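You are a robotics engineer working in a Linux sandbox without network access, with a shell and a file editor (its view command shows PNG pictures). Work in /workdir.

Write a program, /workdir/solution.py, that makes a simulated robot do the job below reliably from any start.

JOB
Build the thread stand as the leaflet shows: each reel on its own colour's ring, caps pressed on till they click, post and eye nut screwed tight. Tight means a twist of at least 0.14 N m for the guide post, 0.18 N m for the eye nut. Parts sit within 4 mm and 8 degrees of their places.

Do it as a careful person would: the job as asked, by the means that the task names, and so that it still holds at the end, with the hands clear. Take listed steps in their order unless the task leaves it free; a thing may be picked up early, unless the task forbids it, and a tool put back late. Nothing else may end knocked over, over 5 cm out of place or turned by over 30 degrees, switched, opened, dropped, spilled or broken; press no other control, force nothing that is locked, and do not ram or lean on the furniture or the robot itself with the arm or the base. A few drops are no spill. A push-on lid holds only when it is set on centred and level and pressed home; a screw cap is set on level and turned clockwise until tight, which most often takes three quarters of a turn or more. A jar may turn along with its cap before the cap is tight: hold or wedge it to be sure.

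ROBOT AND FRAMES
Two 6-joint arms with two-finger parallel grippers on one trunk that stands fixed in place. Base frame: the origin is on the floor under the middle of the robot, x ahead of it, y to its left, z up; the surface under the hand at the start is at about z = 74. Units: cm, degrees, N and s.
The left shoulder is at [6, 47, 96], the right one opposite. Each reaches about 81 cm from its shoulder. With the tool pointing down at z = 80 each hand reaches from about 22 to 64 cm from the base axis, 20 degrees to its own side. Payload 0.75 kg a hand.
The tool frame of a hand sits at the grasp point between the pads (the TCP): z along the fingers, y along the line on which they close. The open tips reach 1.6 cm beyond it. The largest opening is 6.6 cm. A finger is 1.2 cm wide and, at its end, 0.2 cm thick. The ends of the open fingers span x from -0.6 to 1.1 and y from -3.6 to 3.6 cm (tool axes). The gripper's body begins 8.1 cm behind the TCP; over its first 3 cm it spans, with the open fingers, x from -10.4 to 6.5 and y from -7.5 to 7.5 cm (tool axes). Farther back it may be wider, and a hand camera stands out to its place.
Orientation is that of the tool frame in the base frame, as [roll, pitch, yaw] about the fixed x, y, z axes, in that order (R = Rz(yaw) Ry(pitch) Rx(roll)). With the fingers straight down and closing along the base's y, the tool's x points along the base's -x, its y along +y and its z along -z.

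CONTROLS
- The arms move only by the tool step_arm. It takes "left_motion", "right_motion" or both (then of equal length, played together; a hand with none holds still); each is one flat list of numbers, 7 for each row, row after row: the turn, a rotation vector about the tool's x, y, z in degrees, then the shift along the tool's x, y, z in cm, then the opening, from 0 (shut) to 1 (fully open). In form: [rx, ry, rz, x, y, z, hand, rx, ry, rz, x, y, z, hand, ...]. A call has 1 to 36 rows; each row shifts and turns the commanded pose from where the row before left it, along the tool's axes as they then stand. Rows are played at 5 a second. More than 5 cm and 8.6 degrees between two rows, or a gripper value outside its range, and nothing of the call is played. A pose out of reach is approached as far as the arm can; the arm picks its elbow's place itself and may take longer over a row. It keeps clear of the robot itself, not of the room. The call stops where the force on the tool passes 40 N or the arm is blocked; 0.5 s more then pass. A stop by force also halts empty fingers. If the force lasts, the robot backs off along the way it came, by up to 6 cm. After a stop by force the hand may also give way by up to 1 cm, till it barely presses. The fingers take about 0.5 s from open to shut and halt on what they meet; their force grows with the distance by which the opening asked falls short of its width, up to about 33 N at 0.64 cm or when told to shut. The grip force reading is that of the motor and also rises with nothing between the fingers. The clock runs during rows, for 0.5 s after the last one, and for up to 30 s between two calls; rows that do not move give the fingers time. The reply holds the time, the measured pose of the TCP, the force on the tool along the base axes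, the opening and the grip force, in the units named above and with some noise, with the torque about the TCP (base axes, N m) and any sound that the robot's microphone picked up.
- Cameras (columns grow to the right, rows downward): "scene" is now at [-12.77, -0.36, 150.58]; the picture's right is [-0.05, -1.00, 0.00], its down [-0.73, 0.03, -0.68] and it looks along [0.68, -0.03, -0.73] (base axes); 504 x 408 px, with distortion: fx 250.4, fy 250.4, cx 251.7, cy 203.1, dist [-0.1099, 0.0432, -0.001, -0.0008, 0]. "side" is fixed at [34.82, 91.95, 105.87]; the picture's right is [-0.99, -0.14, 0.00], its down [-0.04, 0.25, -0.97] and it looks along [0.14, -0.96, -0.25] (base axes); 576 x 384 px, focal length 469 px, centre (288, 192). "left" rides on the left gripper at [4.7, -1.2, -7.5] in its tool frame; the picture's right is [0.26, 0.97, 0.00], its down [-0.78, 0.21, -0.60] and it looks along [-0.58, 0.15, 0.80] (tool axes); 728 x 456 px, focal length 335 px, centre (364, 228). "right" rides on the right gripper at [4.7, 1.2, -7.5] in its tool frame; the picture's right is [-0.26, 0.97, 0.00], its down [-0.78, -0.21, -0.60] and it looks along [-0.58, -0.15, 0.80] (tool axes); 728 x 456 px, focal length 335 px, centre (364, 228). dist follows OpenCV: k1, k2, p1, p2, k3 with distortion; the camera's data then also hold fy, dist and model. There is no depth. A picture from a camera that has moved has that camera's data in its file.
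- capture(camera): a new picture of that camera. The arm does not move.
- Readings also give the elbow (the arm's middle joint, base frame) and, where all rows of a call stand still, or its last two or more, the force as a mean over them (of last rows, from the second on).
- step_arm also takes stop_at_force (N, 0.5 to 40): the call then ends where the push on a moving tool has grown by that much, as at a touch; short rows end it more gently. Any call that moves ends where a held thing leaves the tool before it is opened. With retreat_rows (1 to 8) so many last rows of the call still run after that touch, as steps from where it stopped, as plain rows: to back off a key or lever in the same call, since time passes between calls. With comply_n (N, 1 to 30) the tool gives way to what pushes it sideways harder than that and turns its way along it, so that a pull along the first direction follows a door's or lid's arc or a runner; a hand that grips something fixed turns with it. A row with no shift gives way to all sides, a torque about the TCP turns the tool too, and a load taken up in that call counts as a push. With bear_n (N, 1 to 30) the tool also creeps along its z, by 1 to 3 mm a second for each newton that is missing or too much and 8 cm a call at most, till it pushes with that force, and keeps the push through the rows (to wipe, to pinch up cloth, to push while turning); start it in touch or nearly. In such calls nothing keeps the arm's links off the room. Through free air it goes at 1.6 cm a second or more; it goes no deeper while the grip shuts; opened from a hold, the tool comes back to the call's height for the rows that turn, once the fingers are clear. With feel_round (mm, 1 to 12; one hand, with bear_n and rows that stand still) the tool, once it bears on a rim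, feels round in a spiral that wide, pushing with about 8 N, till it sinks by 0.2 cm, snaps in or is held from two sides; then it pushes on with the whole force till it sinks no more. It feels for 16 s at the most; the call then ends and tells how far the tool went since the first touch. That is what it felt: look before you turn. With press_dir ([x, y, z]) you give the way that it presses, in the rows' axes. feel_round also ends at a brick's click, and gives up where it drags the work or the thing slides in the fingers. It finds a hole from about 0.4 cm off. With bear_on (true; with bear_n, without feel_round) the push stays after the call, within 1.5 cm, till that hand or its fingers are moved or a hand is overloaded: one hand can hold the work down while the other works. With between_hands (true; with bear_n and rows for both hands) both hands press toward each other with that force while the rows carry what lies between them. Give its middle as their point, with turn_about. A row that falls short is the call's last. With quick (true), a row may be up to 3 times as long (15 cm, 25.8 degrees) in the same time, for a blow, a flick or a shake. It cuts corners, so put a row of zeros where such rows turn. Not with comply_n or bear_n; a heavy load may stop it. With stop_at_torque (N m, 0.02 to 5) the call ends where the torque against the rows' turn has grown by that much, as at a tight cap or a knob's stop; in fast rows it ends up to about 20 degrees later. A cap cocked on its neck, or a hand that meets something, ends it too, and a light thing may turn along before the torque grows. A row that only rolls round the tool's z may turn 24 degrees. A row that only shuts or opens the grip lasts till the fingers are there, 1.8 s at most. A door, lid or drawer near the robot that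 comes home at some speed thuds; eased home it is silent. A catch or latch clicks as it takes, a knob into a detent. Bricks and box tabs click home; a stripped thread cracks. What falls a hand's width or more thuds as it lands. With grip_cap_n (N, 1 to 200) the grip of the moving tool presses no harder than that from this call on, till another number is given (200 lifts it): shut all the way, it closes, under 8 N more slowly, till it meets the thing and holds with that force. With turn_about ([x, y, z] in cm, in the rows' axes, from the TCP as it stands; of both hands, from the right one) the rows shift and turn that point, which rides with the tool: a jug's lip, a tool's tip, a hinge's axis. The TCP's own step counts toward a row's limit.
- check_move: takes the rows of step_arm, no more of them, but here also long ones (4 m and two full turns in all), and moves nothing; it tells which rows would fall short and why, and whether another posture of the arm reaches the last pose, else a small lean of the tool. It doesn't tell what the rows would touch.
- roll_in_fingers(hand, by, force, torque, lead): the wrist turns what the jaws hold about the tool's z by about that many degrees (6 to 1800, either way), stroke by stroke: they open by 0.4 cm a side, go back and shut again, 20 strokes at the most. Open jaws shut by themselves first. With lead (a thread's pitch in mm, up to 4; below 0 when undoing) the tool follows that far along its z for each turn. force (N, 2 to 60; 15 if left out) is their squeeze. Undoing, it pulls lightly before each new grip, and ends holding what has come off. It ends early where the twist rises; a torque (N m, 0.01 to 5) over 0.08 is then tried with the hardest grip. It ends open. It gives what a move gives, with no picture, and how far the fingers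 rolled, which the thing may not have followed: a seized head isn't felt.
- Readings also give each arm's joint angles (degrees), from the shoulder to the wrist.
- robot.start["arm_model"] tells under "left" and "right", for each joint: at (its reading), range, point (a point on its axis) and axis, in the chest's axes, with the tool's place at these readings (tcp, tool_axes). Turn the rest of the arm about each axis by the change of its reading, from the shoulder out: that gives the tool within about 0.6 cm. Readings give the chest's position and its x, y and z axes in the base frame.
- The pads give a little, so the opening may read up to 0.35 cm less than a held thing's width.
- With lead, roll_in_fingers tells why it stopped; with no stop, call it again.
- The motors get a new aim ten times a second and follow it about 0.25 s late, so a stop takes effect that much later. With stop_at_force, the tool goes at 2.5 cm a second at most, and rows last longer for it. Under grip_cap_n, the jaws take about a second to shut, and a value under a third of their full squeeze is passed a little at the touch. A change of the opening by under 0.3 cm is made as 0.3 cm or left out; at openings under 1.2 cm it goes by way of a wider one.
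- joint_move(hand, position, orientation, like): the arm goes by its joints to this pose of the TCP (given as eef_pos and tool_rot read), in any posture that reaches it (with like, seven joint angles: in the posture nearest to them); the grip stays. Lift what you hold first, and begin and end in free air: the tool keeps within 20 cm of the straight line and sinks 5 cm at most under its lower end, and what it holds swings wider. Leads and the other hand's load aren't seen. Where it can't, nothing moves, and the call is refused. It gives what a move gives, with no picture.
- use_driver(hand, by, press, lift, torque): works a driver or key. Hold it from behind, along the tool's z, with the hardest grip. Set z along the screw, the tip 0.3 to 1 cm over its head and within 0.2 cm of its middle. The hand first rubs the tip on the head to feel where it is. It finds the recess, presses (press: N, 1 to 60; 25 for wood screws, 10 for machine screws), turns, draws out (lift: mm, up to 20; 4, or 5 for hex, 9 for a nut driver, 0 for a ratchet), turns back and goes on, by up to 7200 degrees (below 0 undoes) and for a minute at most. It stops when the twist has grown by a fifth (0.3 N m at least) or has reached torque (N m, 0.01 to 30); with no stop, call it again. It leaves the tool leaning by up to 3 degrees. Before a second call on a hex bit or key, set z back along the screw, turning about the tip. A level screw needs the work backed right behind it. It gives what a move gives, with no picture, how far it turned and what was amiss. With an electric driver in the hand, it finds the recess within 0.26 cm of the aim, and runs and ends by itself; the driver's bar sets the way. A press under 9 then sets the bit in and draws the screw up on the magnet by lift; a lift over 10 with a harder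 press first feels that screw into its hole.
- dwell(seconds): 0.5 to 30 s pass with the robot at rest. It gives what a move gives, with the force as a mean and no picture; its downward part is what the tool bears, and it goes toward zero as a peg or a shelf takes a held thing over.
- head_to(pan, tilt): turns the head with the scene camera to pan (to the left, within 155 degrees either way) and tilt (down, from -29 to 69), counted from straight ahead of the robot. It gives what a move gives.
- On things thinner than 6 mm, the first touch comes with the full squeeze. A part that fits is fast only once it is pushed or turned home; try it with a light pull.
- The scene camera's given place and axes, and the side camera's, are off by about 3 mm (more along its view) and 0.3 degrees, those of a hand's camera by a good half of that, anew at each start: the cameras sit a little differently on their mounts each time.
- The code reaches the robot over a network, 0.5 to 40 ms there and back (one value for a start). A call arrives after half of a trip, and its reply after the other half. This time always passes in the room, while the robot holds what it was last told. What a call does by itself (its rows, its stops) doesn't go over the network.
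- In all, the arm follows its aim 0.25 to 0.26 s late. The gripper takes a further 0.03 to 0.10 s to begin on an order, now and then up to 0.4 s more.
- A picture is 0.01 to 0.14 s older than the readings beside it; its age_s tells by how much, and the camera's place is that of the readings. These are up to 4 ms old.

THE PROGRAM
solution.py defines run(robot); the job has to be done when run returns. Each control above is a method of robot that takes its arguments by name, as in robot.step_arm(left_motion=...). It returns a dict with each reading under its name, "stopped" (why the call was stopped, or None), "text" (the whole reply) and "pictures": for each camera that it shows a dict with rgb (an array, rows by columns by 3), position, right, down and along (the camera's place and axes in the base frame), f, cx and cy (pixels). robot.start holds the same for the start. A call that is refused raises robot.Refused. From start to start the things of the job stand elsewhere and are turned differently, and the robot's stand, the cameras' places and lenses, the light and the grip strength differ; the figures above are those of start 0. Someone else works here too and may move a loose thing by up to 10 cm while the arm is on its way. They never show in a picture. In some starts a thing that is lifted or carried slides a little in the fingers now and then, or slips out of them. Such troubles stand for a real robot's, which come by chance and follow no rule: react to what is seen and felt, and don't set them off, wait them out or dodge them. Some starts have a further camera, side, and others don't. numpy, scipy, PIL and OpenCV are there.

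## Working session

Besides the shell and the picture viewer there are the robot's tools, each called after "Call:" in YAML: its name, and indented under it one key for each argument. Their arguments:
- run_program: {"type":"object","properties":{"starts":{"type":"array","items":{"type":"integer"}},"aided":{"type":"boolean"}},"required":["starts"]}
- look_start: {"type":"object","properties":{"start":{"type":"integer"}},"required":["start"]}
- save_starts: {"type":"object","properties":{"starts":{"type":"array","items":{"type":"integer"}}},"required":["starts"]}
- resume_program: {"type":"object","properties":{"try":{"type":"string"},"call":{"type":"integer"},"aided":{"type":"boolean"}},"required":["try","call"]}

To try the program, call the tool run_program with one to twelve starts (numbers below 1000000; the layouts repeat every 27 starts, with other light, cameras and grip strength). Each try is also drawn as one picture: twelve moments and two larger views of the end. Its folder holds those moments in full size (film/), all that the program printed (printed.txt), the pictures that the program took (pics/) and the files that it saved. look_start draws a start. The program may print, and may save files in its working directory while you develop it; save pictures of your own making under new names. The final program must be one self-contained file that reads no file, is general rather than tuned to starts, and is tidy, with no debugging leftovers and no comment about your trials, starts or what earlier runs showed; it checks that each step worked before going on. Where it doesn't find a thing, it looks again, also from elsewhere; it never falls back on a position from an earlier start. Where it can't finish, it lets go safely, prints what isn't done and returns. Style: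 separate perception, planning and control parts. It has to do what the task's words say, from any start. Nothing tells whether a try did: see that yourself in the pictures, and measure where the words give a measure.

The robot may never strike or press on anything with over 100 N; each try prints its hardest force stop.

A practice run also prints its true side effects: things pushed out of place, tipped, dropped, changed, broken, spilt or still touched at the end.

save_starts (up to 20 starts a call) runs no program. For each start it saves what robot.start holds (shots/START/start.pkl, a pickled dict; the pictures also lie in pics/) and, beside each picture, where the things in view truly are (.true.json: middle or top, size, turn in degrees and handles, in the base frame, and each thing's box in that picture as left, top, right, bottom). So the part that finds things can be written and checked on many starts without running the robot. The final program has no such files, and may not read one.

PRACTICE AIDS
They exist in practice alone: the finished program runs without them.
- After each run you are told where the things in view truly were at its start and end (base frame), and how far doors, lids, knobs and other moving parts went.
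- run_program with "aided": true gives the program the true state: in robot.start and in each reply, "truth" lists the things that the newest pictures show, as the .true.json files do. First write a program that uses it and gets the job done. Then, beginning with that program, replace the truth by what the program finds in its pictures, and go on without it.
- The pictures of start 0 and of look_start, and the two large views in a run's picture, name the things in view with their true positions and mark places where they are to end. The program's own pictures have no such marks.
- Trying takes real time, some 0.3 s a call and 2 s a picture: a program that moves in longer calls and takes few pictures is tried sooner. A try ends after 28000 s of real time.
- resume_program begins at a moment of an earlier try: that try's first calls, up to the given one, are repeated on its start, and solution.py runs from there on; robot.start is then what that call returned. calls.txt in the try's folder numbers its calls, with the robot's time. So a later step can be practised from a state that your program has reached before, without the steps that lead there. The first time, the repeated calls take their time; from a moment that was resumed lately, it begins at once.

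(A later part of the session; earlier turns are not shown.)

```bash
cd /workdir; ls -la . src dev; wc -l src/*
```

```text
.:
total 44
drwxr-xr-x  9 agent agent 4096 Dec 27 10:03 .
drwxr-xr-x 22 root  root  4096 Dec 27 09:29 ..
drwxr-xr-x  3 agent agent 4096 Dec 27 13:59 dev
drwxr-xr-x  2 agent agent 4096 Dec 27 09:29 pics
drwxr-xr-x 40 agent agent 4096 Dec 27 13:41 runs
drwxr-xr-x 42 agent agent 4096 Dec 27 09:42 shots
-rw-r--r--  1 agent agent 3563 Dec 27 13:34 solution.py
drwxr-xr-x  2 agent agent 4096 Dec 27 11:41 src
drwxr-xr-x  3 agent agent 4096 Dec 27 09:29 start0
drwxr-xr-x  2 agent agent 4096 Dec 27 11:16 view

dev:
total 172
drwxr-xr-x 3 agent agent 4096 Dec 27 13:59 .
drwxr-xr-x 9 agent agent 4096 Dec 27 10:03 ..
drwxr-xr-x 2 agent agent 4096 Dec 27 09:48 __pycache__
-rw-r--r-- 1 agent agent 5191 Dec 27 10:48 b_kin_old.py
-rw-r--r-- 1 agent agent 1509 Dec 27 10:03 cal0.pkl
-rw-r--r-- 1 agent agent 1104 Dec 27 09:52 cal1.py
-rw-r--r-- 1 agent agent 1956 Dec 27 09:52 cal2.py
-rw-r--r-- 1 agent agent 3223 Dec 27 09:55 cal3.py
-rw-r--r-- 1 agent agent 1952 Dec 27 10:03 cal4.py
-rw-r--r-- 1 agent agent  715 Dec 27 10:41 crops.py
-rw-r--r-- 1 agent agent 1812 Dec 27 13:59 data.py
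-rw-r--r-- 1 agent agent 1128 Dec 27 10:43 draw.py
-rw-r--r-- 1 agent agent 2757 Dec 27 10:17 exp.py
-rw-r--r-- 1 agent agent 1098 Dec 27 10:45 fing.py
-rw-r--r-- 1 agent agent 5135 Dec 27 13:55 harness.py
-rw-r--r-- 1 agent agent 1683 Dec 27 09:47 kin.py
-rw-r--r-- 1 agent agent  266 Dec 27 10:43 lib.py
-rw-r--r-- 1 agent agent 5928 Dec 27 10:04 m_hand_old.py
-rw-r--r-- 1 agent agent 1132 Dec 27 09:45 mosaic.py
-rw-r--r-- 1 agent agent 3038 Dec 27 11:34 p1.py
-rw-r--r-- 1 agent agent 3070 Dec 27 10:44 prof.pkl
-rw-r--r-- 1 agent agent  977 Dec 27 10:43 prof.py
-rw-r--r-- 1 agent agent 5447 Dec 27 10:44 prof2.py
-rw-r--r-- 1 agent agent 1479 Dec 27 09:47 rig.py
-rw-r--r-- 1 agent agent 4339 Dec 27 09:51 ringfit.py
-rw-r--r-- 1 agent agent 2132 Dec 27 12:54 run012.py
-rw-r--r-- 1 agent agent 1670 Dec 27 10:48 t1.py
-rw-r--r-- 1 agent agent  791 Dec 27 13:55 t10.py
-rw-r--r-- 1 agent agent  669 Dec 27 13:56 t11.py
-rw-r--r-- 1 agent agent  939 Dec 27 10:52 t2.py
-rw-r--r-- 1 agent agent  469 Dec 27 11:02 t3.py
-rw-r--r-- 1 agent agent 2416 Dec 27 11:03 t4.py
-rw-r--r-- 1 agent agent  466 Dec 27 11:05 t5.py
-rw-r--r-- 1 agent agent 1329 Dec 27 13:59 t6.py
-rw-r--r-- 1 agent agent  499 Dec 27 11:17 t7.py
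-rw-r--r-- 1 agent agent  975 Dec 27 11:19 t8.py
-rw-r--r-- 1 agent agent  418 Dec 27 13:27 t9.py
-rw-r--r-- 1 agent agent 1176 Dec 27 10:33 top.py

src:
total 128
drwxr-xr-x 2 agent agent  4096 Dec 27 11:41 .
drwxr-xr-x 9 agent agent  4096 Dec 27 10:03 ..
-rw-r--r-- 1 agent agent   564 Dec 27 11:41 a_head.py
-rw-r--r-- 1 agent agent  5847 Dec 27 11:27 b_kin.py
-rw-r--r-- 1 agent agent 16944 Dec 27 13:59 c_shapes.py
-rw-r--r-- 1 agent agent  6178 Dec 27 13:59 e_view.py
-rw-r--r-- 1 agent agent  7538 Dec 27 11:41 f_find.py
-rw-r--r-- 1 agent agent 14697 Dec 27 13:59 g_loose.py
-rw-r--r-- 1 agent agent  5996 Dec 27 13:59 h_plan.py
-rw-r--r-- 1 agent agent 10769 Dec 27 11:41 i_grasp.py
-rw-r--r-- 1 agent agent 11661 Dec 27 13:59 m_hand.py
-rw-r--r-- 1 agent agent 10518 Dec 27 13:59 p_job.py
-rw-r--r-- 1 agent agent  6560 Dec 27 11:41 q_work.py
-rw-r--r-- 1 agent agent  3497 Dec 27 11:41 r_build.py
    20 src/a_head.py
   154 src/b_kin.py
   357 src/c_shapes.py
   115 src/e_view.py
   152 src/f_find.py
   271 src/g_loose.py
   127 src/h_plan.py
   198 src/i_grasp.py
   236 src/m_hand.py
   210 src/p_job.py
   146 src/q_work.py
    80 src/r_build.py
  2066 total
```

```bash
cd /workdir; cat src/a_head.py src/b_kin.py src/c_shapes.py
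```

```text
"""Builds the thread stand with a two-armed robot.

Units are cm, radians (degrees where named so) and newtons.  The file has five
parts: kinematics, shapes, perception, planning and control; the job is at the end.
"""
import collections
import copy
import functools
import itertools
import math

import cv2
import numpy as np
from numpy.lib.stride_tricks import sliding_window_view
from scipy.optimize import least_squares
from scipy.spatial import ConvexHull
from scipy.spatial.transform import Rotation

UP = np.array([0.0, 0.0, 1.0])
SIDES = ("left", "right")


# =============================================================================
# Kinematics
# =============================================================================

def unit(v):
    return v / np.linalg.norm(v, axis=-1, keepdims=True)


def exp_rot(w):
    return Rotation.from_rotvec(w).as_matrix()


def log_rot(R):
    return Rotation.from_matrix(R).as_rotvec()


def rot_y(a):
    c, s = np.cos(a), np.sin(a)
    o = np.zeros_like(c)
    return np.stack([c, o, s, o, o + 1, o, -s, o, c], -1).reshape(*o.shape, 3, 3)


def rot_z(a):
    c, s = np.cos(a), np.sin(a)
    o = np.zeros_like(c)
    return np.stack([c, -s, o, s, c, o, o, o, o + 1], -1).reshape(*o.shape, 3, 3)


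def inverse(R):
    return np.swapaxes(R, -1, -2)


def level(heading):
    """The level direction with this heading."""
    return rot_z(heading)[..., 0]


def angle_between(a, b):
    return math.acos(np.clip(unit(a) @ unit(b), -1, 1))


def frame_about(axis):
    """Axes whose z is the given one and whose y lies level."""
    y = unit(np.cross(UP, axis)) if abs(axis[2]) < 0.9999 else unit(np.cross(axis, [1.0, 0, 0]))
    return np.array([np.cross(y, axis), y, axis]).T


def turn_onto(a, b):
    """The least turn that takes direction a to direction b."""
    normal = np.cross(a, b)
    return exp_rot(normal * angle_between(a, b) / max(np.linalg.norm(normal), 1e-9))


def tool_rot(heading, lean):
    """Fingers down, then leaning so that they point toward the heading."""
    return rot_z(heading) @ rot_y(np.pi - lean)


def grid(*ranges):
    """Every combination of the values, as one flat array for each range."""
    return [g.ravel() for g in np.meshgrid(*ranges, indexing="ij")]


def picture_axes(picture):
    u, _, vt = np.linalg.svd(np.array([picture["right"], picture["down"], picture["along"]]).T)
    return u @ vt


def tool_reading(reply, side):
    R = Rotation.from_euler("xyz", reply[side + "_tool_rot"], degrees=True).as_matrix()
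    return np.array(reply[side + "_eef_pos"]), R


class Chain:
    """One arm.  Joint vectors, single or stacked, hold what the motors read; `error`
    holds how the real arm differs: 6 joint zeros, the shoulder's shift (3) and tilt (2),
    and the hand camera's shift (3) and turn (3) on its mount."""

    ELBOW_BEND = math.atan2(6, 30)
    LOW = np.radians([-100, -90, 26, -150, 14, -165])
    HIGH = np.radians([100, 68, 160, 150, 120, 165])

    def __init__(self, start, side):
        model = start["arm_model"][side]
        point = np.array(model["point"])
        self.shoulder = point[1] + start["chest position"]
        self.upper = np.linalg.norm(point[3] - point[1])
        self.fore = np.linalg.norm(point[5] - point[3])
        self.hand = np.linalg.norm(model["tcp"] - point[5])
        self.error = np.zeros(17)
        p, R = tool_reading(start, side)
        eye = start["pictures"][side]
        self.eye_at = R.T @ (eye["position"] - p)
        self.eye_rot = R.T @ picture_axes(eye)

    def ideal_links(self, q):
        """Elbow, wrist, TCP and tool axes of the ideal arm."""
        A = rot_z(q[..., 0])
        elbow = self.shoulder + self.upper * (A @ rot_y(q[..., 1] + self.ELBOW_BEND))[..., 2]
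        A = A @ rot_y(q[..., 1] + q[..., 2])
        wrist = elbow + self.fore * A[..., 2]
        R = A @ rot_z(q[..., 3]) @ rot_y(q[..., 4]) @ rot_z(q[..., 5])
        return elbow, wrist, wrist + self.hand * R[..., 2], R

    def ideal_pose(self, q):
        return self.ideal_links(q)[2:]

    def ideal_joints(self, p, R):
        """Inverse kinematics of the ideal arm; beyond its reach the arm is stretched out."""
        x, y, z = np.moveaxis(p - self.hand * R[..., 2] - self.shoulder, -1, 0)
        cosine = (x * x + y * y + z * z - self.upper ** 2 - self.fore ** 2) / (2 * self.upper * self.fore)
        bend = np.arccos(np.clip(cosine, -1, 1))
        q1 = np.arctan2(y, x)
        q2 = (np.arctan2(np.hypot(x, y), z) - self.ELBOW_BEND
              - np.arctan2(self.fore * np.sin(bend), self.upper + self.fore * np.cos(bend)))
        q3 = bend + self.ELBOW_BEND
        M = inverse(rot_z(q1) @ rot_y(q2 + q3)) @ R
        return np.stack([q1, q2, q3, np.arctan2(M[..., 1, 2], M[..., 0, 2]),
                         np.arccos(np.clip(M[..., 2, 2], -1, 1)), np.arctan2(M[..., 2, 1], -M[..., 2, 0])], -1)

    def pose(self, q, error=None):
        """Where the tool truly is at these readings."""
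        e = self.error if error is None else error
        p, R = self.ideal_pose(q + e[:6])
        tilt = exp_rot([e[9], e[10], 0])
        return self.shoulder + e[6:9] + (p - self.shoulder) @ tilt.T, tilt @ R

    def eye(self, q, error=None):
        """Where the hand camera truly is at these readings."""
        e = self.error if error is None else error
        p, R = self.pose(q, e)
        return p + R @ (self.eye_at + e[11:14]), R @ exp_rot(e[14:17]) @ self.eye_rot

    def solve(self, p, R):
        """The readings that truly put the tool there; see `allows`."""
        e = self.error
        tilt = exp_rot([-e[9], -e[10], 0])
        return self.ideal_joints(self.shoulder + (p - self.shoulder - e[6:9]) @ tilt.T, tilt @ R) - e[:6]

    def slack(self, q):
        """How far the joints are from their limits; below 0 the pose is not to be had."""
        return np.minimum(q - self.LOW, self.HIGH - q).min(-1)

    def jacobian(self, q, point):
        """Shift of a point that rides with the tool, and the tool's turn, per joint."""
        q = q + self.error[:6]
        elbow, wrist, _, R = self.ideal_links(q)
        A = rot_z(q[0])
        B = A @ rot_y(q[1] + q[2]) @ rot_z(q[3])
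        axes = np.array([UP, A[:, 1], A[:, 1], B[:, 2], B[:, 1], R[:, 2]])
        pivots = np.array([self.shoulder, self.shoulder, elbow, wrist, wrist, wrist]) + self.error[6:9]
        return np.vstack([np.cross(axes, point - pivots).T, axes.T])


# =============================================================================
# Shapes
# =============================================================================

class Block:
    """A convex solid given by its corners."""

    def __init__(self, corners, planes=None):
        self.corners = np.asarray(corners, float)
        if planes is None:
            planes = np.unique(ConvexHull(self.corners).equations.round(5), axis=0)
        self.planes = planes

    @classmethod
    def box(cls, x, y, z):
        return cls(list(itertools.product(x, y, z)))

    def placed(self, at, rot):
        normals = self.planes[:, :3] @ rot.T
        return Block(at + self.corners @ rot.T, np.c_[normals, self.planes[:, 3] - normals @ at])

    @functools.lru_cache(64)
    def dots(self, spacing):
        """Its corners, and points about that far apart between them."""
        between = np.vstack([np.linspace(a, b, int(np.linalg.norm(b - a) / spacing) + 2)
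                             for a, b in itertools.combinations(self.corners, 2)])
        between = between[self.gap(between) > -0.01]
        first = np.unique(np.floor(between / spacing), axis=0, return_index=True)[1]
        return np.vstack([self.corners, between[first]])

    def gap(self, points):
        return (points @ self.planes[:, :3].T + self.planes[:, 3]).max(-1)

    def hides(self, points, eye):
        """Does it stand between each point and the eye?"""
        near = points @ self.planes[:, :3].T + self.planes[:, 3] - 0.05
        far = self.planes[:, :3] @ eye + self.planes[:, 3] - 0.05
        cross = near / np.where(np.abs(near - far) < 1e-9, 1e-9, near - far)
        enter = np.where((near > 0) & (far <= 0), cross, 0).max(1)
        leave = np.where((near <= 0) & (far > 0), cross, 1).min(1)
        return (enter < leave) & ~((near > 0) & (far > 0)).any(1)


class Shape:
    """A turned solid.  Its outline (radius, height) runs from the underside round
    the outside to the top; `creases` names the corners that show as lines.  `eye` is
    the outer radius of a ring that stands on its top."""

    CELL = 0.02

    def __init__(self, name, outline, creases, eye=0):
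        self.name = name
        outline = np.array(outline, float)
        self.length = outline[:, 1].max() + 2 * eye
        arc = np.linspace(0.5, np.pi, 6)
        self.eye = np.c_[eye * np.sin(arc), self.length / 2 - eye * (1 + np.cos(arc))] if eye else None
        self.radius = outline[:, 0].max()
        self.outline = outline - [0, self.length / 2]
        self.creases = creases
        step = np.roll(outline, -1, 0) - outline
        self.normals = unit(np.c_[step[:, 1], -step[:, 0]])
        size = np.ceil(np.array([self.radius + 0.5, self.length + 1]) / self.CELL).astype(int)
        solid = np.zeros(size[::-1], np.uint8)
        cv2.fillPoly(solid, [np.round((outline + [0, 0.5]) / self.CELL).astype(np.int32)], 1)
        self.field = self.CELL * (cv2.distanceTransform(1 - solid, cv2.DIST_L2, 5)
                                  - cv2.distanceTransform(solid, cv2.DIST_L2, 5))

    @functools.cache
    def dots(self, spacing):
        hull = self.outline if self.eye is None else np.vstack([self.outline[:-1], self.eye])
        rims = np.vstack([np.linspace(a, b, int(np.linalg.norm(b - a) / spacing) + 2)[1:]
                          for a, b in zip(hull, hull[1:])])
        return np.vstack([circle(r, z, int(2 * np.pi * r / spacing) + 1)[0] for r, z in rims])

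    def gap(self, r, z):
        z = z + self.length / 2 + 0.5
        rows, columns = self.field.shape
        i = np.clip(z / self.CELL + 0.5, 0, rows - 1).astype(int)
        j = np.minimum(r / self.CELL + 0.5, columns - 1).astype(int)
        return self.field[i, j] + np.hypot(z - i * self.CELL, r - j * self.CELL)


SPINDLE = Shape("spindle", [(0, 0), (0.4, 0), (0.49, 0.12), (0.49, 1.45), (0.71, 1.45), (0.71, 6.66), (0.43, 7.45),
                            (0.285, 7.45), (0.285, 8.14), (0.16, 8.3), (0, 8.3)], (4, 6, 7))
REEL = Shape("reel", [(0.845, 0), (0.99, 0), (0.99, 0.43), (1.12, 0.43), (1.37, 0.66), (1.37, 5.14), (1.12, 5.37),
                      (0.99, 5.37), (0.99, 5.8), (0.845, 5.8)], (0, 1, 2, 7, 8, 9))
CAP = Shape("cap", [(0, 0), (1.2, 0), (1.245, 0.06), (1.245, 1.0), (1.215, 1.1), (0, 1.1)], (1, 4))
DISC = Shape("disc", [(0.34, 0), (1.7, 0), (1.82, 0.14), (1.82, 0.66), (1.63, 0.89), (0.48, 0.9), (0.34, 0.73)],
             (1, 3, 4, 5, 6))
NUT = Shape("nut", [(0, 0), (1.17, 0), (1.25, 0.08), (1.25, 1.18), (0.9, 1.39), (0, 1.42)], (1, 3), eye=0.84)
POST = Shape("post", [(0, 0), (0.895, 0), (0.895, 1.4), (0.49, 1.85), (0.49, 10.7), (1.26, 10.7), (1.26, 13.42),
                      (1.1, 13.53), (0.275, 13.53), (0.275, 15.1), (0.19, 15.2), (0, 15.2)], (1, 2, 5, 6, 8))
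STUD = Shape("stud", [(0, 0), (0.39, 0), (0.39, 0.9), (0.28, 1.1), (0, 1.1)], (1, 3))


def circle(radius, height, count):
    """Points of a circle round the z axis and its tangents there."""
    a = (np.arange(count) + 0.5) * 2 * np.pi / count
    c, s = np.cos(a), np.sin(a)
    return np.c_[radius * c, radius * s, np.full(count, height)], np.c_[-s, c, 0 * a]


class Part:
    """A shape at a place; `at` is its middle and the z of `rot` its axis."""

    def __init__(self, shape, at, axis=UP, kind=None):
        self.shape, self.kind = shape, kind
        self.at = np.array(at, float)
        self.rot = frame_about(unit(np.array(axis, float)))

    @property
    def axis(self):
        return self.rot[:, 2]

    def along(self, height):
        """The point of its axis that far from its lower end."""
        return self.at + (height - self.shape.length / 2) * self.axis

    def resting(self, floor):
        """The height of its middle when it rests on a floor."""
        return floor + (self.shape.outline @ [math.hypot(*self.axis[:2]), -self.axis[2]]).max()

    def placed(self, at, rot):
        return Part(self.shape, at + rot @ self.at, rot @ self.axis, self.kind)

    def overlaps(self, other):
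        core = min(self.shape.radius, self.shape.length / 2, other.shape.radius)
        return np.linalg.norm(self.at - other.at) < 1.5 * core or other.gap(self.dots(1.0)).min() < -0.4

    def dots(self, spacing):
        """Points about that far apart all over it."""
        return self.at + self.shape.dots(spacing) @ self.rot.T

    def gap(self, points):
        d = points - self.at
        z = d @ self.axis
        return self.shape.gap(np.sqrt(np.maximum(np.einsum("...i,...i", d, d) - z * z, 0)), z)

    def hides(self, points, eye):
        rays = unit(eye - points)
        reach = math.hypot(self.shape.radius, self.shape.length / 2)
        nearest = np.einsum("ij,ij->i", self.at - points, rays)
        travel = np.maximum(nearest - reach, 0.1)
        hidden = np.zeros(len(points), bool)
        for least in np.geomspace(0.1, reach / 4, 16):
            gap = self.gap(points + travel[:, None] * rays)
            hidden |= gap < -0.015
            travel += np.maximum(gap, least)
        return hidden

    def lines(self, eye, spacing):
        """Points of the lines that it shows to an eye, and the lines' directions."""
        shape = self.shape
        e = self.rot.T @ (eye - self.at)
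        off, toward = max(math.hypot(e[0], e[1]), 1e-6), math.atan2(e[1], e[0])
        points, tangents = [], []
        for i, (r, z) in enumerate(shape.outline):
            if r == 0:
                continue
            p, t = circle(r, z, int(np.clip(2 * np.pi * r / spacing, 10, 56)))
            outward = p[:, :2] @ e[:2] / r - r
            (ar, az), (br, bz) = shape.normals[i - 1], shape.normals[i]
            before, after = ar * outward + az * (e[2] - z) > 0, br * outward + bz * (e[2] - z) > 0
            shown = (before & after) if i in shape.creases else np.zeros(len(p), bool)
            if ar * bz - az * br > 0:
                shown |= before != after
            points.append(p[shown])
            tangents.append(t[shown])
            r2, z2 = shape.outline[(i + 1) % len(shape.outline)]
            cosine = (r - bz * (e[2] - z) / br) / off if br > 0.3 else 2
            count = int(math.hypot(r2 - r, z2 - z) / spacing + 0.5)
            if abs(cosine) < 1 and count:
                share = (np.arange(count)[:, None] + 0.5) / count
                for a in (toward - math.acos(cosine), toward + math.acos(cosine)):
                    c, s = math.cos(a), math.sin(a)
                    step = np.array([(r2 - r) * c, (r2 - r) * s, z2 - z])
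                    points.append([r * c, r * s, z] + share * step)
                    tangents.append(np.tile(unit(step), (count, 1)))
        points, tangents = self.at + np.vstack(points) @ self.rot.T, np.vstack(tangents) @ self.rot.T
        shown = ~self.hides(points, eye)
        return points[shown], tangents[shown]


class Base:
    """The stand's base; `at` is the middle of its top."""

    COLOURS = ("green", "blue", "silver", "teal")
    HOLES = 4.21 * np.array([[1, 1, 0], [1, -1, 0], [-1, -1, 0], [-1, 1, 0]])
    RING = (1.565, 2.32)
    HEIGHT = 3.2
    BODY = Block.box((-7.5, 7.5), (-7.5, 7.5), (-HEIGHT, 0))

    def __init__(self, at, rot):
        self.at, self.rot = np.array(at, float), rot

    def hole(self, colour):
        return self.at + self.rot @ self.HOLES[self.COLOURS.index(colour)]

    def inside(self, points):
        """How far inside its border the points lie, seen from above."""
        return (7.5 - np.abs((points - self.at) @ self.rot)[..., :2]).min(-1)

    def solids(self):
        return [self.BODY.placed(self.at, self.rot), Part(STUD, self.at + STUD.length / 2 * UP)]

    def lines(self, eye, spacing):
        rings = [circle(r, 0, 36) for r in self.RING]
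        points = np.vstack([hole + p for hole in self.HOLES for p, _ in rings])
        tangents = np.vstack([t for _ in self.HOLES for _, t in rings])
        return self.at + points @ self.rot.T, tangents @ self.rot.T


class Mat:
    """The felted board that the kit comes on, with the spindles' rack and the post's
    peg; `at` is the middle of its top."""

    HALF = np.array([15.0, 35.0])
    THICK = 1.1
    BODY = Block.box((-HALF[0], HALF[0]), (-HALF[1], HALF[1]), (-THICK, 0))
    RACK = Block.box((5.5, 8.5), (11.5, 31.5), (0, 1.55))
    SPINDLES = np.array([[7, y, 0.1] for y in (14, 19, 24, 29)])
    PEG = np.array([7, -14, 0])

    def __init__(self, at, rot):
        self.at, self.rot = np.array(at, float), rot

    def solids(self):
        peg = Part(STUD, self.at + self.rot @ self.PEG + STUD.length / 2 * UP)
        return [self.BODY.placed(self.at, self.rot), self.RACK.placed(self.at, self.rot), peg]

    def inside(self, points):
        """How far inside its border the points lie, seen from above."""
        return (self.HALF - np.abs((points - self.at) @ self.rot)[..., :2]).min(-1)

    def lines(self, eye, spacing):
        corners = np.array([[1, 1, 0], [1, -1, 0], [-1, -1, 0], [-1, 1, 0]]) * np.r_[self.HALF - 0.25, 0]
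        sides = np.roll(corners, -1, 0) - corners
        points = (corners[:, None] + np.linspace(0.03, 0.97, 50)[:, None] * sides[:, None]).reshape(-1, 3)
        return self.at + points @ self.rot.T, np.repeat(unit(sides), 50, 0) @ self.rot.T


class Gripper:
    """The hand's solids in its tool frame."""

    WIDEST = 6.6
    PAD = np.array([0.35, 0.0, 1.5])       # where parts are taken, midway between the fingers' end edges
    BLADE = Block([(x, y, 1.5) for x in (-0.03, 0.97) for y in (0, 0.25)]
                  + [(x, y, -4.3) for x in (-1.0, 2.35) for y in (0.45, 2.5)])
    ROOT = Block([(x, y, -4.3) for x in (-1.0, 2.35) for y in (0.45, 2.5)] + [(3.25, y, -5.5) for y in (0.7, 3.5)]
                 + [(x, y, -8.1) for x in (-1.7, 3.25) for y in (0.7, 4.2)])
    BODY = [Block.box((-3, 2.5), (-7.5, 7.5), (-12, -8.1)), Block.box((-10.4, -2), (-4, 4), (-14, -8.1)),
            Block.box((2.5, 6.5), (-3, 3), (-11, -7.2)), Block.box((-3.5, 3.5), (-3.5, 3.5), (-24, -11))]

    @staticmethod
    def on_pad(points):
        """How far inside the pads' outline the points lie."""
        x, back = points[..., 0], 1.5 - points[..., 2]
        return np.min([back, x + 0.15 + 0.17 * back, 0.97 + 0.24 * back - x, 2 - back], 0)

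    @classmethod
    def fingers(cls, opening, blocks=(BLADE, ROOT)):
        return [block.placed(np.array([0, sign * opening / 2, 0]), np.diag([1.0, sign, 1]))
                for block in blocks for sign in (1, -1)]

    @classmethod
    @functools.cache
    def dots(cls, opening):
        """Points that stand for the blades, and sparser ones for the rest."""
        return (np.vstack([b.dots(0.7) for b in cls.fingers(opening, [cls.BLADE])]),
                np.vstack([b.dots(2.0) for b in cls.fingers(opening, [cls.ROOT]) + cls.BODY]))


def link(a, b, half):
    """A square bar from a to b."""
    return Block.box((-half, half), (-half, half), (-half, np.linalg.norm(b - a) + half)).placed(a, frame_about(unit(b - a)))


class Seat:
    """Where a part belongs: on the base, or on top of the part in the seat `host`."""

    DEPTH = {SPINDLE: 1.45, REEL: 6.85, CAP: 0.8, POST: 1.1, DISC: 1.67, NUT: 0.77}     # how far each goes in or on

    def __init__(self, bench, kind, shape, colour=None, host=None):
        self.bench, self.kind, self.shape, self.colour, self.host = bench, kind, shape, colour, host
        self.depth = self.DEPTH[shape]
        self.part = None        # the part, once it is in or on
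        self.done = False       # whether that is home and fast

    def __str__(self):
        return {SPINDLE: f"spindle in the {self.colour} ring", REEL: f"{self.colour} reel",
                CAP: f"cap on the {self.colour} reel", POST: "guide post", DISC: "tension disc", NUT: "eye nut"}[self.shape]

    def mouth(self):
        """Where the part's lower end first meets what takes it."""
        if self.host:
            return self.host.part.along(self.host.shape.length)
        return self.bench.base.hole(self.colour) if self.colour else self.bench.base.at + STUD.length * UP

    def filled(self, lift=0.0):
        return Part(self.shape, self.mouth() + (self.shape.length / 2 - self.depth + lift) * UP, UP, self.kind)


class Bench:
    """What is known of the table top."""

    TABLE = 74.0
    FELT = TABLE + Mat.THICK
    BASE_TOP = FELT + Base.HEIGHT
    TRUNK = Block.box((-30, 18.5), (-80, 80), (60, 83.5))

    def __init__(self, mat, base, leaflet):
        self.mat, self.base, self.leaflet = mat, base, leaflet
        self.loose = []
        self.lost = []          # parts as they last were before they went missing
        far_first = sorted(Base.COLOURS, key=lambda colour: -base.hole(colour)[0])
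        spindles = [Seat(self, "spindle", SPINDLE, colour) for colour in far_first]
        post = Seat(self, "post", POST)
        self.steps = [spindles, [Seat(self, s.colour, REEL, s.colour, s) for s in spindles],
                      [Seat(self, "cap", CAP, s.colour, s) for s in spindles],
                      [post], [Seat(self, "disc", DISC, host=post)], [Seat(self, "nut", NUT, host=post)]]
        self.seats = sum(self.steps, [])

    def stocked(self):
        """The spindles in their rack and the post on its peg, as the kit comes."""
        feet = [(SPINDLE, foot) for foot in Mat.SPINDLES] + [(POST, Mat.PEG)]
        return [Part(shape, self.mat.at + self.mat.rot @ foot + shape.length / 2 * UP, UP, shape.name) for shape, foot in feet]

    def missing(self):
        """The kinds of which more are needed than are known to lie about."""
        needed = collections.Counter(seat.kind for seat in self.seats if not seat.part)
        return list(needed - collections.Counter(part.kind for part in self.loose))

    def move_base(self, base):
        turn = base.rot @ self.base.rot.T
        for seat in self.seats:
            if seat.part:
                seat.part = seat.part.placed(base.at - turn @ self.base.at, turn)
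        self.base = base

    def solids(self, *without):
        fixed = [self.TRUNK, *self.leaflet, *self.mat.solids(), *([] if self.base in without else self.base.solids())]
        return fixed + [part for part in self.loose + [s.part for s in self.seats] if part and part not in without]

    def doubtful(self):
        """Solids that fill all the space where the missing parts are likely to be."""
        self.lost = [part for part in self.lost if part.kind in self.missing()]
        return [Block.box((x - 11, x + 11), (y - 11, y + 11), (self.TABLE, part.dots(1.0)[:, 2].max()))
                for part in self.lost for x, y, _ in [part.at]]

    def screens(self, *without):
        """What may hide a part.  The mat is left out, as parts may seem to lie a little in it."""
        return [s for s in self.solids(*without) if isinstance(s, Part) or s.corners[:, 2].max() > self.FELT + 1]

    def floor(self, points):
        return np.select([self.base.inside(points) > 0, self.mat.inside(points) > 0], [self.BASE_TOP, self.FELT], self.TABLE)
```

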